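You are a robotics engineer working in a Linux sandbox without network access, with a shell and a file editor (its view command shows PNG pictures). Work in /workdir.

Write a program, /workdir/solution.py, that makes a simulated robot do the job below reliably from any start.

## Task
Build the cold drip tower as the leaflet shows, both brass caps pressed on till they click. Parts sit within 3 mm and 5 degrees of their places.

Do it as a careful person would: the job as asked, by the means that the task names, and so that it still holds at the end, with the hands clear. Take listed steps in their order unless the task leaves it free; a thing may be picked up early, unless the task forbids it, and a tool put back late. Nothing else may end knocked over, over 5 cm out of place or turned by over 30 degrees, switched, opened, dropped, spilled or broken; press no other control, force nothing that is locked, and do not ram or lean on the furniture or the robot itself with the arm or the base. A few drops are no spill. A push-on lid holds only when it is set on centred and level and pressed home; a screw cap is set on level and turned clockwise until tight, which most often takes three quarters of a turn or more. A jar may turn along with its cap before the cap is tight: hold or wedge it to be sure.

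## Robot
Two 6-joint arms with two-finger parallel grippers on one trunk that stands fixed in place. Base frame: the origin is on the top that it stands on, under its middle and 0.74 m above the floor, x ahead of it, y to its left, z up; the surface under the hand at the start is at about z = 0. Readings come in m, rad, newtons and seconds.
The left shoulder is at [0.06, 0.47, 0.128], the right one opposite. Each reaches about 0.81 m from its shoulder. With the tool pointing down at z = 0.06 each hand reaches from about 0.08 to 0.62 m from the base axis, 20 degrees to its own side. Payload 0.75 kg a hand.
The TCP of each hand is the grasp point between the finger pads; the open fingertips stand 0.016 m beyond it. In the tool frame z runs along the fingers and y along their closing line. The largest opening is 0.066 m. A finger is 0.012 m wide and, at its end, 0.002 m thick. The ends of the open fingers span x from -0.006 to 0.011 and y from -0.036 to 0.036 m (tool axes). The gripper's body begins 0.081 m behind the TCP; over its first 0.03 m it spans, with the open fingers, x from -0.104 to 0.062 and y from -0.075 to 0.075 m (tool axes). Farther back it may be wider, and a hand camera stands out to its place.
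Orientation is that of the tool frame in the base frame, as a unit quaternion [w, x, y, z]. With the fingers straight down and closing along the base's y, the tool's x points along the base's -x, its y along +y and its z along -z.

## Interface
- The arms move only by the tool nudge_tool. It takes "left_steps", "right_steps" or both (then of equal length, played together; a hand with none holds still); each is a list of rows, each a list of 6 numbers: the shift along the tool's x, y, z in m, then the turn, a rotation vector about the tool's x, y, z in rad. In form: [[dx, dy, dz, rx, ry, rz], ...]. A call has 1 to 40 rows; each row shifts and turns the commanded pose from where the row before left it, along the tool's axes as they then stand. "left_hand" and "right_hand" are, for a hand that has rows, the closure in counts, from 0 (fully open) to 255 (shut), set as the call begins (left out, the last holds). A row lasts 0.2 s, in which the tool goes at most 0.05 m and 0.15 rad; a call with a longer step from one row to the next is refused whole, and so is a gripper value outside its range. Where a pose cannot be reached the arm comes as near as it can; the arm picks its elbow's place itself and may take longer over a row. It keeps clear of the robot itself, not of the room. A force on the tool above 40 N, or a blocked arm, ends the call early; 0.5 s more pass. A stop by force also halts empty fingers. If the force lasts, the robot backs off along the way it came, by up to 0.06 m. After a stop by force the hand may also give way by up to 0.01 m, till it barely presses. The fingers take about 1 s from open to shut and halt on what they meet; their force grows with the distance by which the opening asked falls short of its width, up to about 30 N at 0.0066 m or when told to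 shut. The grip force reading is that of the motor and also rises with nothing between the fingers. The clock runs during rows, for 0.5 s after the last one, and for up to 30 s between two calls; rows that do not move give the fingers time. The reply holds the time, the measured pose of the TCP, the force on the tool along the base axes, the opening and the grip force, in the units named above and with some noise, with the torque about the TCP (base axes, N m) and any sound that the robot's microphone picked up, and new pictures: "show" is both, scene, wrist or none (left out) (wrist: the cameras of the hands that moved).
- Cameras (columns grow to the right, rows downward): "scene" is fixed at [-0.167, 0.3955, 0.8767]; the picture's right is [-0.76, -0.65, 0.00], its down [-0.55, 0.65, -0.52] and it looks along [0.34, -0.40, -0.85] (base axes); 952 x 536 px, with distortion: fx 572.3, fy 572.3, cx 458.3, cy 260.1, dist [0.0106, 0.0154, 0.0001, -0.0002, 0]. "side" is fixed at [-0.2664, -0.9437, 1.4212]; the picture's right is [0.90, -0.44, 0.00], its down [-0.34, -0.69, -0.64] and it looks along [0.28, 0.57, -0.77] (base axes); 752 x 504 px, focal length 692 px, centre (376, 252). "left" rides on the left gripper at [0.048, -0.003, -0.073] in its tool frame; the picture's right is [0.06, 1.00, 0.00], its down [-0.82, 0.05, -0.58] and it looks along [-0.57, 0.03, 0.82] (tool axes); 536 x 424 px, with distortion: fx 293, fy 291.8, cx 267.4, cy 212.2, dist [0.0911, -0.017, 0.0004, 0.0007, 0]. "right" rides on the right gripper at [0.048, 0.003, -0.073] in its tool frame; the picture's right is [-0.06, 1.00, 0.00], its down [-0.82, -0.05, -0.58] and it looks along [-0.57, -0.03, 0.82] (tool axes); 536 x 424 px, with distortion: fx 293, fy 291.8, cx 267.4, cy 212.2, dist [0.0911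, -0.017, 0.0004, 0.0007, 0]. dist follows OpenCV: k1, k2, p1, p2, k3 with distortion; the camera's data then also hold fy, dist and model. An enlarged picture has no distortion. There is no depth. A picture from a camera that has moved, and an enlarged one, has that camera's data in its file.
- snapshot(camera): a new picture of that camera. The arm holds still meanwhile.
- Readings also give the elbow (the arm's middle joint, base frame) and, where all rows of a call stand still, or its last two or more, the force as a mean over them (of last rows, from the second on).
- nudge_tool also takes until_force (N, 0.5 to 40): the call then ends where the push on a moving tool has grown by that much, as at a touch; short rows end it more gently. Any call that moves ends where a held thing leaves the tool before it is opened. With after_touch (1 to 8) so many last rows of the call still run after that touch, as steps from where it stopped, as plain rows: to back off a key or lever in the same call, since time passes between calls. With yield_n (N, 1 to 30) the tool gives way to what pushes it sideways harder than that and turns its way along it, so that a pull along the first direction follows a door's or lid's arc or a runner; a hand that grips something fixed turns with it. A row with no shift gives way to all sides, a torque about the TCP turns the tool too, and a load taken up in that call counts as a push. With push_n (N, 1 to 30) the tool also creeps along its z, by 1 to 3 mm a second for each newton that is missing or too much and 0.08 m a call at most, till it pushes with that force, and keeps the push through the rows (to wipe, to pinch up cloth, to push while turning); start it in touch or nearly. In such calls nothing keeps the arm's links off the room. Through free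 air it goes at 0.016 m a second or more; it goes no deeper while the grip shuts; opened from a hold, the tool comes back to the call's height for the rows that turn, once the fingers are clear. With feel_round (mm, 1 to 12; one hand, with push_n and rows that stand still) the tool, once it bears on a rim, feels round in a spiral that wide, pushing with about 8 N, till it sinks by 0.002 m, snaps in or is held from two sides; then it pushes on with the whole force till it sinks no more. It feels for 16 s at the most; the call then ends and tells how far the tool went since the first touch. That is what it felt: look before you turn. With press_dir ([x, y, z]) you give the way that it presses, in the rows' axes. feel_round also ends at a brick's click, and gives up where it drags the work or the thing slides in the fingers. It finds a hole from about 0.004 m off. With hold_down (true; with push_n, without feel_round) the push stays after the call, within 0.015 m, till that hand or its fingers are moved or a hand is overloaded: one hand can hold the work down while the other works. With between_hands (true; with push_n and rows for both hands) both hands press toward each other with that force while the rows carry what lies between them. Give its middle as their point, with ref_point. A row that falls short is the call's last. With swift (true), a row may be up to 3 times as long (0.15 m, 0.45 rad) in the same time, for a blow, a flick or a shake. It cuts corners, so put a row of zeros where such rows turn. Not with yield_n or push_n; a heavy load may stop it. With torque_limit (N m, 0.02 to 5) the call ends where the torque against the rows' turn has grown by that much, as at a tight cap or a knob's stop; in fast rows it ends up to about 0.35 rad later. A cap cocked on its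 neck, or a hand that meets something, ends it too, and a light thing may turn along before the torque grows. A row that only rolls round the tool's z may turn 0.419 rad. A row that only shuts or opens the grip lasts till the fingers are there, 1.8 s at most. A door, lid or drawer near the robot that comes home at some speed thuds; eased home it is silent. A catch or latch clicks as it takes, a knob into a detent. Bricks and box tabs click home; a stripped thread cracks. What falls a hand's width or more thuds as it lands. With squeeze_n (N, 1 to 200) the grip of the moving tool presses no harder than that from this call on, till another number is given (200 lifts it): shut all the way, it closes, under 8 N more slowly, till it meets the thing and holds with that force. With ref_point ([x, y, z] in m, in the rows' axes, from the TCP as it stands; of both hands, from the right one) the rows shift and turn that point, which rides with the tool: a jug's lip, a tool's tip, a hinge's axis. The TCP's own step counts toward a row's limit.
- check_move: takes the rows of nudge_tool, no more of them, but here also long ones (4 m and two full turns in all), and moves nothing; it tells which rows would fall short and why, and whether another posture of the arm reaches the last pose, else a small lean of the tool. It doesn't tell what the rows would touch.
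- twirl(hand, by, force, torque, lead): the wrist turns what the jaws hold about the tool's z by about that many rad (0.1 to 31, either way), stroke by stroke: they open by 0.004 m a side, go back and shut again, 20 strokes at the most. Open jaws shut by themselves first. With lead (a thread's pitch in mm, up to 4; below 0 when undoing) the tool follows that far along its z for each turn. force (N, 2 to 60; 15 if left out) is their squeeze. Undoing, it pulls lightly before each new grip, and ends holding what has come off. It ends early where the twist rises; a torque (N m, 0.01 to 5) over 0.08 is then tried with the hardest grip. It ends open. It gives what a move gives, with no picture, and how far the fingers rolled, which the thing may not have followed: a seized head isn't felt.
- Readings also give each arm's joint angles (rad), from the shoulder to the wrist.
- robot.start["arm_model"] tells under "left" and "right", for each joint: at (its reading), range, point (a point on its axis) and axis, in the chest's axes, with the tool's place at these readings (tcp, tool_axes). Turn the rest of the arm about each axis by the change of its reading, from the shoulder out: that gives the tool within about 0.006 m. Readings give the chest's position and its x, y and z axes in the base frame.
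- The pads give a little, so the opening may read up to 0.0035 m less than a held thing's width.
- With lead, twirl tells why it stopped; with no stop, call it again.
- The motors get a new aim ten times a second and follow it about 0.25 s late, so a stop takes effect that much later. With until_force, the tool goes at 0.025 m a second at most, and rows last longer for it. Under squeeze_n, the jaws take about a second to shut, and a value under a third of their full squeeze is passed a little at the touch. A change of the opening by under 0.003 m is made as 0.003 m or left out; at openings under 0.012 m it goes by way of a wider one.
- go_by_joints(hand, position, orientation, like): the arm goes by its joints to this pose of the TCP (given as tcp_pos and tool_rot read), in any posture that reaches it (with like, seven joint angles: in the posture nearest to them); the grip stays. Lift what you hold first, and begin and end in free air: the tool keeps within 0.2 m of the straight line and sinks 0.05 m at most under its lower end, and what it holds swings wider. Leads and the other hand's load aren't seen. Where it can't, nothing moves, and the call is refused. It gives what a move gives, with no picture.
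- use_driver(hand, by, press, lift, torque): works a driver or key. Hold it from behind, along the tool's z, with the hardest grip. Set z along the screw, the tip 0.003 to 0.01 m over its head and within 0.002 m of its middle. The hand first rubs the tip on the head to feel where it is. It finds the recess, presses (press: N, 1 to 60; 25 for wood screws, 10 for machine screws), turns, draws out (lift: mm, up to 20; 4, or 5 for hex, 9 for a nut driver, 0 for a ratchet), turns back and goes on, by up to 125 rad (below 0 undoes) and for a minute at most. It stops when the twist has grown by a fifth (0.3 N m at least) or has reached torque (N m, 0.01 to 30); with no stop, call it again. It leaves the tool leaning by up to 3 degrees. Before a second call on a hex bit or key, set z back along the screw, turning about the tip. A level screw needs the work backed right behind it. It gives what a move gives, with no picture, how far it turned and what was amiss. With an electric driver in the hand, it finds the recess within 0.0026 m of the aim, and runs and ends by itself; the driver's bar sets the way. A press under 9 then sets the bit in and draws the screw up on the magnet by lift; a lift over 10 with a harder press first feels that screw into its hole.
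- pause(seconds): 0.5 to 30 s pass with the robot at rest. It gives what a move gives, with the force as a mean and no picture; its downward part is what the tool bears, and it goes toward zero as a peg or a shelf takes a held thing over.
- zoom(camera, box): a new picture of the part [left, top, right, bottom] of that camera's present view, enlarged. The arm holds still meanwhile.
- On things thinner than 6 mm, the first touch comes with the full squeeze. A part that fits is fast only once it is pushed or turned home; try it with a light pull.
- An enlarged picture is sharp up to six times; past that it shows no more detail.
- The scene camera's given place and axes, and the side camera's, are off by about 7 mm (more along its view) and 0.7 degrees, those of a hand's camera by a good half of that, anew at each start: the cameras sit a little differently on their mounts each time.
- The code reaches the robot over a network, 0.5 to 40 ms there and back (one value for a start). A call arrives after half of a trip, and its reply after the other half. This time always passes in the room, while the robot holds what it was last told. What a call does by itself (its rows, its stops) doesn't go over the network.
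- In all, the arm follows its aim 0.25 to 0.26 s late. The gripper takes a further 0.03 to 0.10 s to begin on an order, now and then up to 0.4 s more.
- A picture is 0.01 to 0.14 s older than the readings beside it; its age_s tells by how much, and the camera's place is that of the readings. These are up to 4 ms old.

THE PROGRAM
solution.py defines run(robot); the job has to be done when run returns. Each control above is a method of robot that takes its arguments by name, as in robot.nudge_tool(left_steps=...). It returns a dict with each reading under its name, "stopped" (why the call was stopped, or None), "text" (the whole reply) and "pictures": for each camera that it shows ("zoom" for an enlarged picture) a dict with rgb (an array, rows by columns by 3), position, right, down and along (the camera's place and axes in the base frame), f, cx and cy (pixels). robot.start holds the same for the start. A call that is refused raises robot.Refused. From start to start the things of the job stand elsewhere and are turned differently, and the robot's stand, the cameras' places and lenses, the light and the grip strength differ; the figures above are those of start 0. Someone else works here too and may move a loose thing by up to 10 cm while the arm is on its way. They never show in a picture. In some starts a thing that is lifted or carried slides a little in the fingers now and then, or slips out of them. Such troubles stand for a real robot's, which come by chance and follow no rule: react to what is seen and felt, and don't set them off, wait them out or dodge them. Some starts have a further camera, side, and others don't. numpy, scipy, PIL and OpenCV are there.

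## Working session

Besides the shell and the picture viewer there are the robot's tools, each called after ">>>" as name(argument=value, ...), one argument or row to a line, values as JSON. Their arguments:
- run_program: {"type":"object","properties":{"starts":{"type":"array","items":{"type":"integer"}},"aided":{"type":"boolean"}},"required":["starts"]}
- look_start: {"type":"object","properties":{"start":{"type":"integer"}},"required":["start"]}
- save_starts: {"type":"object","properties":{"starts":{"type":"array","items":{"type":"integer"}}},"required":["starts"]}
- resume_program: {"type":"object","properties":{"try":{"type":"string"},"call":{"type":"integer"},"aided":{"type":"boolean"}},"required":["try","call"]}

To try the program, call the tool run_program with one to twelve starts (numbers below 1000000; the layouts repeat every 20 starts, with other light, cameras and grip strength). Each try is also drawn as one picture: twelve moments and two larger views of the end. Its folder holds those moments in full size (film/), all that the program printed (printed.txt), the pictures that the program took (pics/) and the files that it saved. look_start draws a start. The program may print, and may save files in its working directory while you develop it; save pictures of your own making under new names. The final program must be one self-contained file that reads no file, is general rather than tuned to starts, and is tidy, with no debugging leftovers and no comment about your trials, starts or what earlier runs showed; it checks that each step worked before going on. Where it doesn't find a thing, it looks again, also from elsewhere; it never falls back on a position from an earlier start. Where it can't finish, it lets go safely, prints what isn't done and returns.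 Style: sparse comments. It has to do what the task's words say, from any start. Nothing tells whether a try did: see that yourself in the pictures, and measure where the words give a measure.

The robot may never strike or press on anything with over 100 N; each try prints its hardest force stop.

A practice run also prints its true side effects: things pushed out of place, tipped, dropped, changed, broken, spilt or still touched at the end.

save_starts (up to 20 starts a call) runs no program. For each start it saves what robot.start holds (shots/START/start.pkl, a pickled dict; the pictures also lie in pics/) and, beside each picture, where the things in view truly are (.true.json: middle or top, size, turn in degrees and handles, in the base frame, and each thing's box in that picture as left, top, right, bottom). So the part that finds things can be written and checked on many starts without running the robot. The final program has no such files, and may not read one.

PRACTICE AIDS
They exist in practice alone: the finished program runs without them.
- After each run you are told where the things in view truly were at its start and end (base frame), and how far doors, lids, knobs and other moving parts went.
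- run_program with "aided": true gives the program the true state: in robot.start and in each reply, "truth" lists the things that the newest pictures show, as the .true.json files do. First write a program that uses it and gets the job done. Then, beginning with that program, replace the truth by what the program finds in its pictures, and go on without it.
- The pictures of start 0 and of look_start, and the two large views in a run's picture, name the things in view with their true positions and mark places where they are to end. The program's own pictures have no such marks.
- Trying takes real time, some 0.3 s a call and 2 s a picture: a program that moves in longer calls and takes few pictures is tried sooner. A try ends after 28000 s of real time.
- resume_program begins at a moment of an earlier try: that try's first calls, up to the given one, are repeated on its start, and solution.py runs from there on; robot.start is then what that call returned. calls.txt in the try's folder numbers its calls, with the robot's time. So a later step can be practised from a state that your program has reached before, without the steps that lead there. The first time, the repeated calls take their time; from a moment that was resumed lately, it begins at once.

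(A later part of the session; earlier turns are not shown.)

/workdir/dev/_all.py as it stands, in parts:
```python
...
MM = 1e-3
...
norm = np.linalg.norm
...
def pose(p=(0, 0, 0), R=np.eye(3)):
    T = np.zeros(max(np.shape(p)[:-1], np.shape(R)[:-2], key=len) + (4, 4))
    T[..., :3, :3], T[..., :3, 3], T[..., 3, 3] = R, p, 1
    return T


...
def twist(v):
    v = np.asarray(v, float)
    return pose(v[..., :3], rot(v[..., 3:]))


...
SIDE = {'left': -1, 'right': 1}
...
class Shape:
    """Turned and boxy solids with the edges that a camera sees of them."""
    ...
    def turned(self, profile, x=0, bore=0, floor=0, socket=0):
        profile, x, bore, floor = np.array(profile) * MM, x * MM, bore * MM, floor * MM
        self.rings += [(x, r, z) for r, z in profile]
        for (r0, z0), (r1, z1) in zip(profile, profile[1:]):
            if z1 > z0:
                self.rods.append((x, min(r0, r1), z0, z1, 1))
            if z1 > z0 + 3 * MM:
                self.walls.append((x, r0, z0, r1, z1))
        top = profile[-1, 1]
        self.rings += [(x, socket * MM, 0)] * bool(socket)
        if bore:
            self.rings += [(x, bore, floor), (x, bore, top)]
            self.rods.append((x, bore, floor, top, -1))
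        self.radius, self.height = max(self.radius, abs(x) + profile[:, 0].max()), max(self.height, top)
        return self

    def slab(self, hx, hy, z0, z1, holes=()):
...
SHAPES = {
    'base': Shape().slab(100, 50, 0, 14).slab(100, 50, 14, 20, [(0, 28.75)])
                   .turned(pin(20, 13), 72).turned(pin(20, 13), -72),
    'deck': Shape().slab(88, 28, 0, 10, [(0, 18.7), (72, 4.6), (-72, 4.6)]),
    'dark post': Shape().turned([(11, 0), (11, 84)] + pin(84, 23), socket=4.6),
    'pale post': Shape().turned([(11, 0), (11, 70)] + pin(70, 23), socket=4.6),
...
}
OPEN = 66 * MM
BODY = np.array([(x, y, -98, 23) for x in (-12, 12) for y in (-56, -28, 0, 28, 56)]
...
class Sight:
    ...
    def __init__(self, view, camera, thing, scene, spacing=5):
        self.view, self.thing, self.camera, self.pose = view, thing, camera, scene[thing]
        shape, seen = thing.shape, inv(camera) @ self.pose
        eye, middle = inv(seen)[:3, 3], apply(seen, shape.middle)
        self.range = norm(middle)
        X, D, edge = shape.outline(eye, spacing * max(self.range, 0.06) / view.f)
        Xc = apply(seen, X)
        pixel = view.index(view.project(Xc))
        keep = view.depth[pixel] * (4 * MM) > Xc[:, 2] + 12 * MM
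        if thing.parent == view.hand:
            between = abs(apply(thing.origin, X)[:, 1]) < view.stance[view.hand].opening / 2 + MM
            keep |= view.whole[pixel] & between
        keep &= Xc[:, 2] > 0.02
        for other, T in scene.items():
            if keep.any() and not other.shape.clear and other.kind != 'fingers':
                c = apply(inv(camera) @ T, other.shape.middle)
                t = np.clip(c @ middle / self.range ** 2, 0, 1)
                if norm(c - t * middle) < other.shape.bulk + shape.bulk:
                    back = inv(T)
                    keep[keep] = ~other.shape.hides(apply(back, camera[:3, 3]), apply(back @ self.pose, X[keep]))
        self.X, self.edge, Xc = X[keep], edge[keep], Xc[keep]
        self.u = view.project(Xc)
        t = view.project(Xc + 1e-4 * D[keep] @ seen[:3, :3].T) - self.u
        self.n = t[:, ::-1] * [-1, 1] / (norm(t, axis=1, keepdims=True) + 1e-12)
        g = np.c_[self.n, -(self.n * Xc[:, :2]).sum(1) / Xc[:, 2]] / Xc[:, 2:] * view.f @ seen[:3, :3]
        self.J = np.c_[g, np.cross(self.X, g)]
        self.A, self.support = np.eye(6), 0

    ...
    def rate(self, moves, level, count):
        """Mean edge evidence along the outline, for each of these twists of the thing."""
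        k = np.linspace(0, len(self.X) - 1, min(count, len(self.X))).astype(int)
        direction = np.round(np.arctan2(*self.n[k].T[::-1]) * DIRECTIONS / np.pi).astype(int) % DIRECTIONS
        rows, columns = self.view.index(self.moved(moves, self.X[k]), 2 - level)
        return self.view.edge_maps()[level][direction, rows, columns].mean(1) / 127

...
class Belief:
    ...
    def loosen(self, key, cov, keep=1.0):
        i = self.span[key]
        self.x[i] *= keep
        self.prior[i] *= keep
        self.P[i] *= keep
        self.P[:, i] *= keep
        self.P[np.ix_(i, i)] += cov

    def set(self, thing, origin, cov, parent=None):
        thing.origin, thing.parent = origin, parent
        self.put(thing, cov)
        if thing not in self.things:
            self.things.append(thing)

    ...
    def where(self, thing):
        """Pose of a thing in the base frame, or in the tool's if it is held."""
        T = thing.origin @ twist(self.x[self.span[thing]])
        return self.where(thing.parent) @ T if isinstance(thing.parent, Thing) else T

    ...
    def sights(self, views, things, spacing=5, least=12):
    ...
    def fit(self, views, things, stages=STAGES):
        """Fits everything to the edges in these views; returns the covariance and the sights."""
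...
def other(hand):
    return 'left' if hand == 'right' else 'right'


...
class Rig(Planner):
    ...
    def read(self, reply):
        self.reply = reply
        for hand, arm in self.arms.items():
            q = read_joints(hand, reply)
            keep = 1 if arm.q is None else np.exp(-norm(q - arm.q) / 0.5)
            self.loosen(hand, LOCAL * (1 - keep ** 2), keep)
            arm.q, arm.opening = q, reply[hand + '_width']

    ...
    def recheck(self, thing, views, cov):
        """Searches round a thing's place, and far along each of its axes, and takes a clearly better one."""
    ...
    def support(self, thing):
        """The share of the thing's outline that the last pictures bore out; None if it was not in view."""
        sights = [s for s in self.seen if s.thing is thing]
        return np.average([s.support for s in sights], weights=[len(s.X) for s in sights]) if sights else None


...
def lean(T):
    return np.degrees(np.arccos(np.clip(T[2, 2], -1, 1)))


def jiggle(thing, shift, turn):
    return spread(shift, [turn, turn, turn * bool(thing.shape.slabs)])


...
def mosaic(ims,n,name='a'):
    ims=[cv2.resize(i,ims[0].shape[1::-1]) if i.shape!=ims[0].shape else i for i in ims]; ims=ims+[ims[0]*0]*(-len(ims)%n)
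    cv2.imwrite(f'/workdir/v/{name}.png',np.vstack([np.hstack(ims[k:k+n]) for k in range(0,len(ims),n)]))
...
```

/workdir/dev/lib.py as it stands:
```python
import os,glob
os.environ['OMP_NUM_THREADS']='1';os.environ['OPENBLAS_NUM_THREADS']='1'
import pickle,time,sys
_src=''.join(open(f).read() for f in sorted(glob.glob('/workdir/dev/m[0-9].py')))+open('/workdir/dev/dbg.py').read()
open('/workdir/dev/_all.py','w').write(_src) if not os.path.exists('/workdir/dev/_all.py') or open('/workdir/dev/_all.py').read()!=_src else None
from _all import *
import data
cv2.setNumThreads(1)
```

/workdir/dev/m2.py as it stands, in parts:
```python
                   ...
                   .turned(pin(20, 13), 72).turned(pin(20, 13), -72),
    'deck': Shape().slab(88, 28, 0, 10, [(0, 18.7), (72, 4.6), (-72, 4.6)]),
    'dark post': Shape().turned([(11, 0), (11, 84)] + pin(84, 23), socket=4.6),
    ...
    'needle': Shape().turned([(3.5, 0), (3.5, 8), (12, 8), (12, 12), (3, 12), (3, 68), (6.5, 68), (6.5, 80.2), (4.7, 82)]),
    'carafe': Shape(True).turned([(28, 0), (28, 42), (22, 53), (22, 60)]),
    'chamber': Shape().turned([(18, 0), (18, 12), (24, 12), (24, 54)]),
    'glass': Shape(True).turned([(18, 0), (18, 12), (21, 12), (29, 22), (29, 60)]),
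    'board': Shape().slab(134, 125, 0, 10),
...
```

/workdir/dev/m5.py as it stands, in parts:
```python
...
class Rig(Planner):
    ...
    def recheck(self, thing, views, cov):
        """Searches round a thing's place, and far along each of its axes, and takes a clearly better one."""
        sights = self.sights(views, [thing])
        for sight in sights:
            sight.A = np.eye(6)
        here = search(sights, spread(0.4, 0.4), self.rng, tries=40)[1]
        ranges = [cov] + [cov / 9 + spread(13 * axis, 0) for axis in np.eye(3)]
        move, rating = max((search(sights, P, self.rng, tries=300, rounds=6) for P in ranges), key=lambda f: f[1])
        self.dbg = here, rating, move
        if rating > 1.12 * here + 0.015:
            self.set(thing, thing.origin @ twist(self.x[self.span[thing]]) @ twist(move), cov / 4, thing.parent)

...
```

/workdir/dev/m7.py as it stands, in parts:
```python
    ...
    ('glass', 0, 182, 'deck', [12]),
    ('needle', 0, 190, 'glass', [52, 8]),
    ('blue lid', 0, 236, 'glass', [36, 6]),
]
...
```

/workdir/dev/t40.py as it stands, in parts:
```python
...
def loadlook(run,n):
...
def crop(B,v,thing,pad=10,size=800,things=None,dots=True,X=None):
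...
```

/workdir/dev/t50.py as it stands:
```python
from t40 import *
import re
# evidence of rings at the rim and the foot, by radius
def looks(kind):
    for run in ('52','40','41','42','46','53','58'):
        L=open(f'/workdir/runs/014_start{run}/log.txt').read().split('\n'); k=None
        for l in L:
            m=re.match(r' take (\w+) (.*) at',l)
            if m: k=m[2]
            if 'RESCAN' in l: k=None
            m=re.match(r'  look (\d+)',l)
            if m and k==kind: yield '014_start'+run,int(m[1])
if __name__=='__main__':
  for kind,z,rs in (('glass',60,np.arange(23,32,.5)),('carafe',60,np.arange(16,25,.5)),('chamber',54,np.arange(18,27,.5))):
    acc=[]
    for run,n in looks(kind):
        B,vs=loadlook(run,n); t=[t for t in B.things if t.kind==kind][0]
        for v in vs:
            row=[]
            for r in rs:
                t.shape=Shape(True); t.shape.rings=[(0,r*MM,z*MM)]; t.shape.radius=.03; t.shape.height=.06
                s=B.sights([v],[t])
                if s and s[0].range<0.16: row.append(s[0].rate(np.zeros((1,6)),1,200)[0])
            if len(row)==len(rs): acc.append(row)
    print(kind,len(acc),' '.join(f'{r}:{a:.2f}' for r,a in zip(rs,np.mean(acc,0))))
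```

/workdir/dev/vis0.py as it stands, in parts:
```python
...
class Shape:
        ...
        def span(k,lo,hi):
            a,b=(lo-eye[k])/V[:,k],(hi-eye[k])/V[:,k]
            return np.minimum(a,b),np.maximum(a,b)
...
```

```bash
cd /workdir/dev; python3 - <<'E'
def sub(f,a,b,n=1):
    s=open(f).read(); assert s.count(a)>=1,(f,a); open(f,'w').write(s.replace(a,b) if n==0 else s.replace(a,b,n))
sub('m2.py','self.rings += [(x, bore, floor), (x, bore, top)]','self.rings += [(x, bore, top), (x, bore, 0)][:1 + (floor == 0)]')
sub('m2.py','''if keep.any() and not other.shape.clear and other.kind != 'fingers':''','''if keep.any() and (other is thing and SELF or not other.shape.clear) and other.kind != 'fingers':''')
sub('m2.py',"OPEN = 66 * MM","SELF = True\nOPEN = 66 * MM")
E
cat > t51.py <<'E'
from t50 import *
import _all
class R(Rig):
    def __init__(s,B): s.__dict__.update(B.__dict__)
V={'glass':lambda b:Shape(True).turned([(18, 0), (18, 12), (21, 12), (29, 22), (29, 60)],**(dict(bore=26.5,floor=22) if b else {})),
   'carafe':lambda b:Shape(True).turned([(28, 0), (28, 42), (22, 53), (22, 60)],**(dict(bore=19.5,floor=3) if b else {})),
   'chamber':lambda b:Shape().turned([(18, 0), (18, 12), (24, 12), (24, 54)],**(dict(bore=21.5,floor=16) if b else {}))}
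for kind in sys.argv[1:]:
  for self_,bore in ((0,0),(0,1),(1,1)):
    _all.SELF=self_; SHAPES[kind]=V[kind](bore); out=[]; sup=[]; ab=[]; res=[]
    for run,n in looks(kind):
        B,vs=loadlook(run,n); B=R(B); t=[t for t in B.things if t.kind==kind][0]
        T0=t.origin@twist(B.x[B.span[t]]); x0,P0=B.x.copy(),B.P.copy(); ps=[]
        for k in range(3):
            B.x,B.prior,B.P=x0.copy(),x0.copy(),P0.copy()
            d=B.rng.normal(size=6)*[.002,.002,.001,.02,.02,0]
            B.set(t,T0@twist(d),jiggle(t,2,2),t.parent); B.recheck(t,vs,jiggle(t,3,3)); P,B.seen=B.fit(vs,[t])
            ps.append(t.origin@twist(B.x[B.span[t]]))
            if t.parent is B.things[0]: res.append([norm(ps[-1][:2,3])*1e3,lean(ps[-1])])
        sup.append(B.support(t)); out.append(np.std([p[:3,3] for p in ps],0).max()*1e3)
        B.x,B.prior,B.P=x0.copy(),x0.copy(),P0.copy()
        if t.parent is None:
            B.set(t,T0@pose([.03,.03,0]),jiggle(t,2,2),t.parent); B.recheck(t,vs,jiggle(t,3,3)); P,B.seen=B.fit(vs,[t]); 
            if norm(B.where(t)[:3,3]-T0[:3,3])>0.015 and B.support(t): ab.append(B.support(t))
    print(kind,self_,bore,'scatter',np.percentile(out,[50,90,100]).round(1),'sup',np.percentile(sup,[0,10,50]).round(2),'absent',np.percentile(ab,[50,100]).round(2),'seat err',np.percentile(res,[50,90,100],axis=0).T.round(1).tolist(),flush=True)
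E
(python3 t51.py glass chamber > /tmp/a.txt 2>&1 &  python3 t51.py carafe > /tmp/b.txt 2>&1; wait); cat /tmp/a.txt /tmp/b.txt
```

```text
glass 0 0 scatter [0.3 1.  1.3] sup [0.21 0.24 0.3 ] absent [0.08 0.18] seat err [[1.8, 2.7, 3.2], [1.1, 1.8, 2.3]]
glass 0 1 scatter [0.6 1.  1.4] sup [0.22 0.26 0.29] absent [0.08 0.1 ] seat err [[1.7, 2.7, 3.0], [0.9, 1.7, 2.2]]
glass 1 1 scatter [0.1 0.6 1. ] sup [0.33 0.39 0.46] absent [0.1  0.22] seat err [[1.0, 2.0, 2.3], [0.3, 0.6, 2.4]]
chamber 0 0 scatter [0.  0.1 0.5] sup [0.49 0.56 0.65] absent [0.12 0.25] seat err [[0.7, 1.3, 1.4], [0.2, 0.5, 0.5]]
chamber 0 1 scatter [0.  0.2 0.4] sup [0.37 0.48 0.54] absent [0.11 0.35] seat err [[0.8, 1.4, 1.4], [0.1, 0.5, 0.6]]
chamber 1 1 scatter [0.  0.2 0.4] sup [0.37 0.48 0.54] absent [0.11 0.35] seat err [[0.8, 1.4, 1.4], [0.1, 0.5, 0.6]]
carafe 0 0 scatter [0.1 0.4 1.9] sup [0.24 0.26 0.33] absent [0.09 0.13] seat err [[0.7, 1.3, 1.3], [0.3, 1.2, 1.3]]
carafe 0 1 scatter [0.1 0.4 1.6] sup [0.25 0.27 0.31] absent [0.09 0.14] seat err [[0.5, 1.1, 1.1], [0.4, 0.7, 0.9]]
carafe 1 1 scatter [0.1 0.4 1. ] sup [0.29 0.32 0.36] absent [0.1  0.19] seat err [[0.8, 1.6, 1.8], [0.5, 1.0, 1.1]]
```

```bash
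cd /workdir/dev; python3 - <<'E'
def sub(f,a,b,n=1):
    s=open(f).read(); assert s.count(a)>=1,(f,a); open(f,'w').write(s.replace(a,b) if n==0 else s.replace(a,b,n))
sub('m2.py','(other is thing and SELF or not other.shape.clear)','(other is thing or not other.shape.clear)')
sub('m2.py',"SELF = True\n","")
sub('m2.py',"(22, 53), (22, 60)])","(22, 53), (22, 60)], bore=19.5, floor=3)")
sub('m2.py',"(29, 22), (29, 60)])","(29, 22), (29, 60)], bore=26.5, floor=22)")
E
cat > t47.py <<'E'
from t40 import *
ims=[]
for run,n in (('46',62),('40',69),('53',23)):
    B,vs=loadlook('014_start'+run,n)
    t=[t for t in B.things if t.parent in SIDE][0]
    for v in vs: ims.append(crop(B,v,t,size=620,pad=10))
mosaic(ims[::2]+ims[1::2],3)
E
python3 t47.py; grep -h -A3 'look 62 ' ../runs/014_start46/log.txt | cut -c1-170;  grep -h -A3 'look 69 ' ../runs/014_start40/log.txt| cut -c1-170; grep -h -A3 'look 23 ' ../runs/014_start53/log.txt| cut -c1-170
```

```text
  look 62 c315 t514  inhand [7.5 -0.1 19.3] ax [-14.0 0.1 -55.6] l:deck0.59
  look 63 c317 t518  inhand [5.2 0.2 20.5] ax [-14.7 0.4 -55.4] l:deck0.62
  look 64 c322 t525  l:deck0.73
 take right deck at [293.5 58.9 9.5] lean 1 tilt 0.25
  look 69 c318 t524  inhand [5.4 -0.1 18.7] ax [-13.7 -0.0 -55.6] l:deck0.55
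  look 70 c323 t531  l:deck0.63
 take right deck at [363.5 -4.1 -0.1] lean 1 tilt 0.00
  look 71 c326 t538  r:deck0.52
  look 23 c137 t217  inhand [17.5 0.1 18.2] ax [0.7 -0.3 -57.3] off [2.8 0.2 60.8] [0.4 0.3] l:deck0.83 r:deck0.45
   steer [37.0]  -> [0.2 0.0 35.8] [0.2 0.4] F [3.2 9.1 1.2]
   steer [28.0]  -> [0.5 -0.4 27.1] [-0.0 0.3] F [2.6 8.8 0.9]
  look 24 c141 t221  inhand [17.5 -0.1 18.4] ax [0.9 -0.1 -57.3] off [0.1 -0.2 26.4] [0.0 0.1] l:deck0.71 r:deck0.41 r:glass0.25
```

View /workdir/v/a.png

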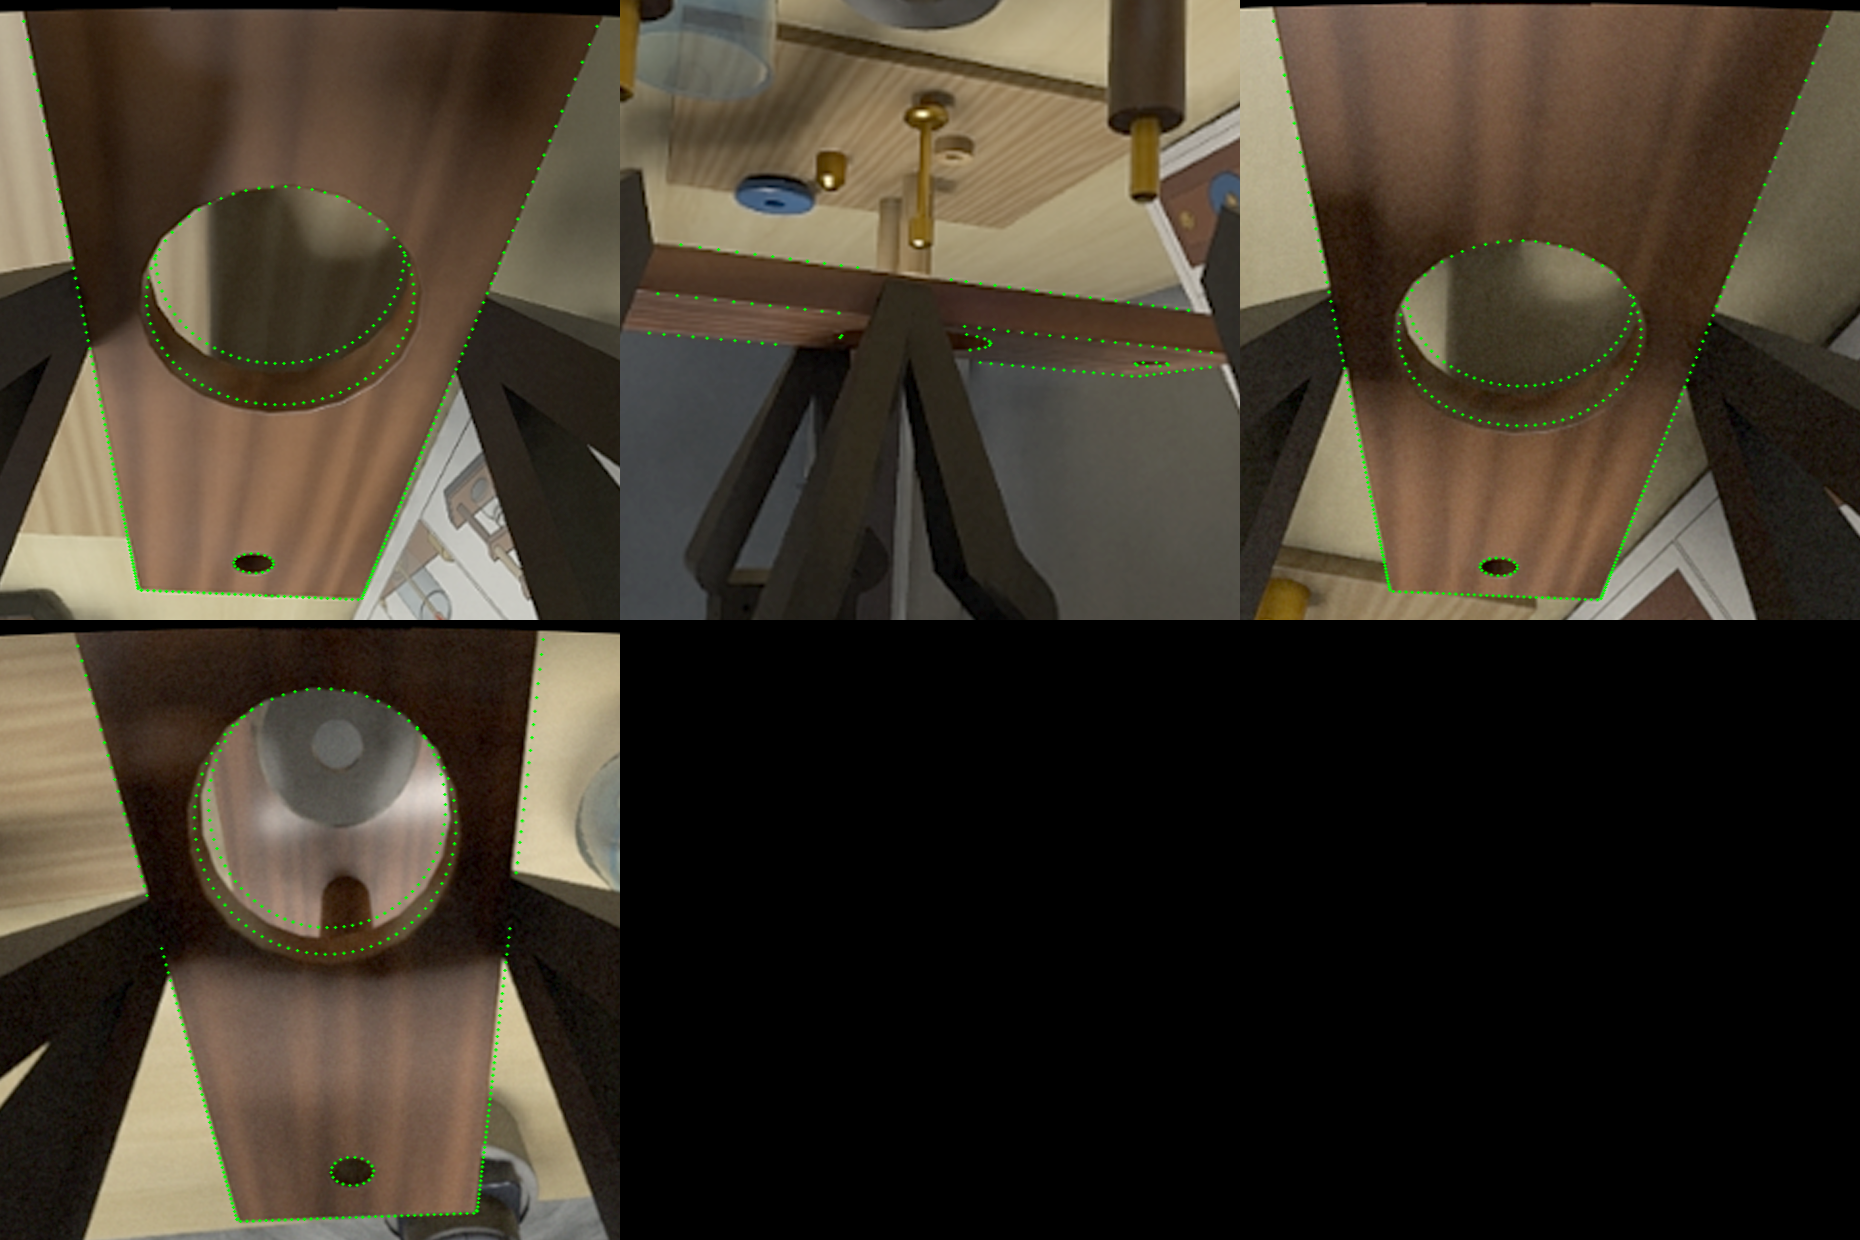

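```bash
cd /workdir/dev; cat > t52.py <<'E'
from t50 import *
class R(Rig):
    def __init__(s,B): s.__dict__.update(B.__dict__)
def scan(kind,during,make,vals,every=2):
    data=[loadlook(run,n) for run,n in list(looks(during))[::every]]
    out=[]
    for val in vals:
        sup=[]
        for B,vs in data:
            B=R(B); x0,P0=B.x.copy(),B.P.copy()
            ts=[t for t in B.things if t.kind==kind]
            for t in ts: t.shape=make(val); B.loosen(t,jiggle(t,1,.5))
            B.prior=B.x.copy(); P,S=B.fit(vs,ts)
            sup+=[s.rate(np.zeros((1,6)),1,400)[0] for s in B.sights(vs,ts) if s.range<0.2]
            B.x[:]=x0
        out.append(f'{val}:{np.mean(sup):.3f}')
    print(kind,' '.join(out),flush=True)
if sys.argv[1]=='a':
    scan('deck','deck',lambda r:Shape().slab(88, 28, 0, 10, [(0, r), (72, 4.6), (-72, 4.6)]),[18.7,19.2,19.5,19.7,20,20.4],3)
    scan('deck','deck',lambda r:Shape().slab(88, 28, 0, 10, [(0, 19.6), (72, r), (-72, r)]),[4.3,4.6,5,5.4,5.8],3)
else:
    scan('base','carafe',lambda r:Shape().slab(100, 50, 0, 14).slab(100, 50, 14, 20, [(0, r)]).turned(pin(20, 13), 72).turned(pin(20, 13), -72),[28.3,28.75,29.2,29.6,30],1)
    scan('white lid','white lid',lambda r:lid(23,18,r),[6,6.5,7,7.5,8])
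    scan('black lid','black lid',lambda r:lid(24,20.5,r),[4.5,5,5.5,6,6.5])
    scan('blue lid','blue lid',lambda r:lid(29,25,r),[7,7.5,8,8.5,9])
E
(python3 t52.py a > /tmp/a.txt 2>&1 &  python3 t52.py b > /tmp/b.txt 2>&1; wait); cat /tmp/a.txt /tmp/b.txt
```

```text
deck 18.7:0.339 19.2:0.369 19.5:0.387 19.7:0.397 20:0.397 20.4:0.376
deck 4.3:0.390 4.6:0.392 5:0.393 5.4:0.391 5.8:0.388
base 28.3:0.310 28.75:0.314 29.2:0.308 29.6:0.289 30:0.260
white lid 6:0.346 6.5:0.354 7:0.356 7.5:0.352 8:0.331
black lid 4.5:0.338 5:0.345 5.5:0.347 6:0.342 6.5:0.329
blue lid 7:0.352 7.5:0.358 8:0.361 8.5:0.359 9:0.347
```

```bash
cd /workdir/dev; python3 - <<'E'
def sub(f,a,b,n=1):
    s=open(f).read(); assert s.count(a)>=1,(f,a); open(f,'w').write(s.replace(a,b) if n==0 else s.replace(a,b,n))
sub('m2.py',"[(0, 18.7), (72, 4.6), (-72, 4.6)]","[(0, 19.8), (72, 4.8), (-72, 4.8)]")
sub('m5.py',"        self.dbg = here, rating, move\n","")
sub('m7.py',"('needle', 0, 190, 'glass', [52, 8])","('needle', 0, 178, 'glass', [64, 8])")
sub('m7.py',"('blue lid', 0, 236, 'glass', [36, 6])","('blue lid', 0, 236, 'glass', [24, 6])")
E
ls /tmp/W*.pkl | wc -l; (python3 t31.py $(seq 20 29) > /tmp/a.txt 2>&1 &  python3 t31.py $(seq 30 39) > /tmp/b.txt 2>&1; wait); cat /tmp/a.txt /tmp/b.txt | cut -c1-600
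```

```text
20
20 True ['deck MISSING', 'blue lid MISSING', 'glass MISSING', 'needle MISSING', 'pale post MISSING', 'pale post MISSING', 'cap r0.49 d350 tilt 172/0', 'cap MISSING'] 5 39 41
21 True [] 5 23 25
22 True [] 5 17 21
23 True [] 6 25 29
24 True [] 6 24 26
25 True ['deck r0.61 d2 tilt 7/12'] 5 20 22
26 True [] 4 22 26
27 True [] 7 27 30
28 True [] 4 15 17
29 True [] 4 21 25
{'board': [0.83, 1.07], 'deck': [0.61, 1.05], 'white lid': [0.92, 0.99], 'black lid': [0.82, 1.03], 'dark post': [0.78, 1.03], 'chamber': [0.97, 1.06], 'plunger': [0.87, 1.0], 'cap': [0.49, 1.08], 'carafe': [0.86, 0.99], 'blue lid': [1.02, 1.07], 'glass': [1.0, 1.39], 'needle': [0.74, 1.04], 'pale post': [0.86, 1.01]}
30 True [] 4 20 23
31 True [] 6 21 24
32 True [] 5 21 24
33 True [] 4 16 18
34 True [] 5 23 27
35 True [] 6 21 23
36 True [] 4 27 31
37 True ['cap r0.70 d554 tilt 92/0'] 6 28 32
38 True [] 6 20 24
39 True [] 6 22 24
{'board': [0.78, 1.06], 'deck': [0.99, 1.06], 'blue lid': [0.96, 1.05], 'white lid': [0.8, 1.01], 'black lid': [0.92, 1.01], 'dark post': [0.96, 1.05], 'glass': [1.07, 1.42], 'chamber': [1.01, 1.1], 'plunger': [0.89, 1.07], 'needle': [0.96, 1.01], 'pale post': [0.89, 1.03], 'cap': [0.7, 1.08], 'carafe': [0.77, 1.03]}
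```

```bash
cd /workdir/dev; python3 t31.py 20 | cut -c1-300
```

```text
20 True ['deck MISSING', 'blue lid MISSING', 'glass MISSING', 'needle MISSING', 'pale post MISSING', 'pale post MISSING', 'cap r0.49 d350 tilt 172/0', 'cap MISSING'] 5 42 44
```

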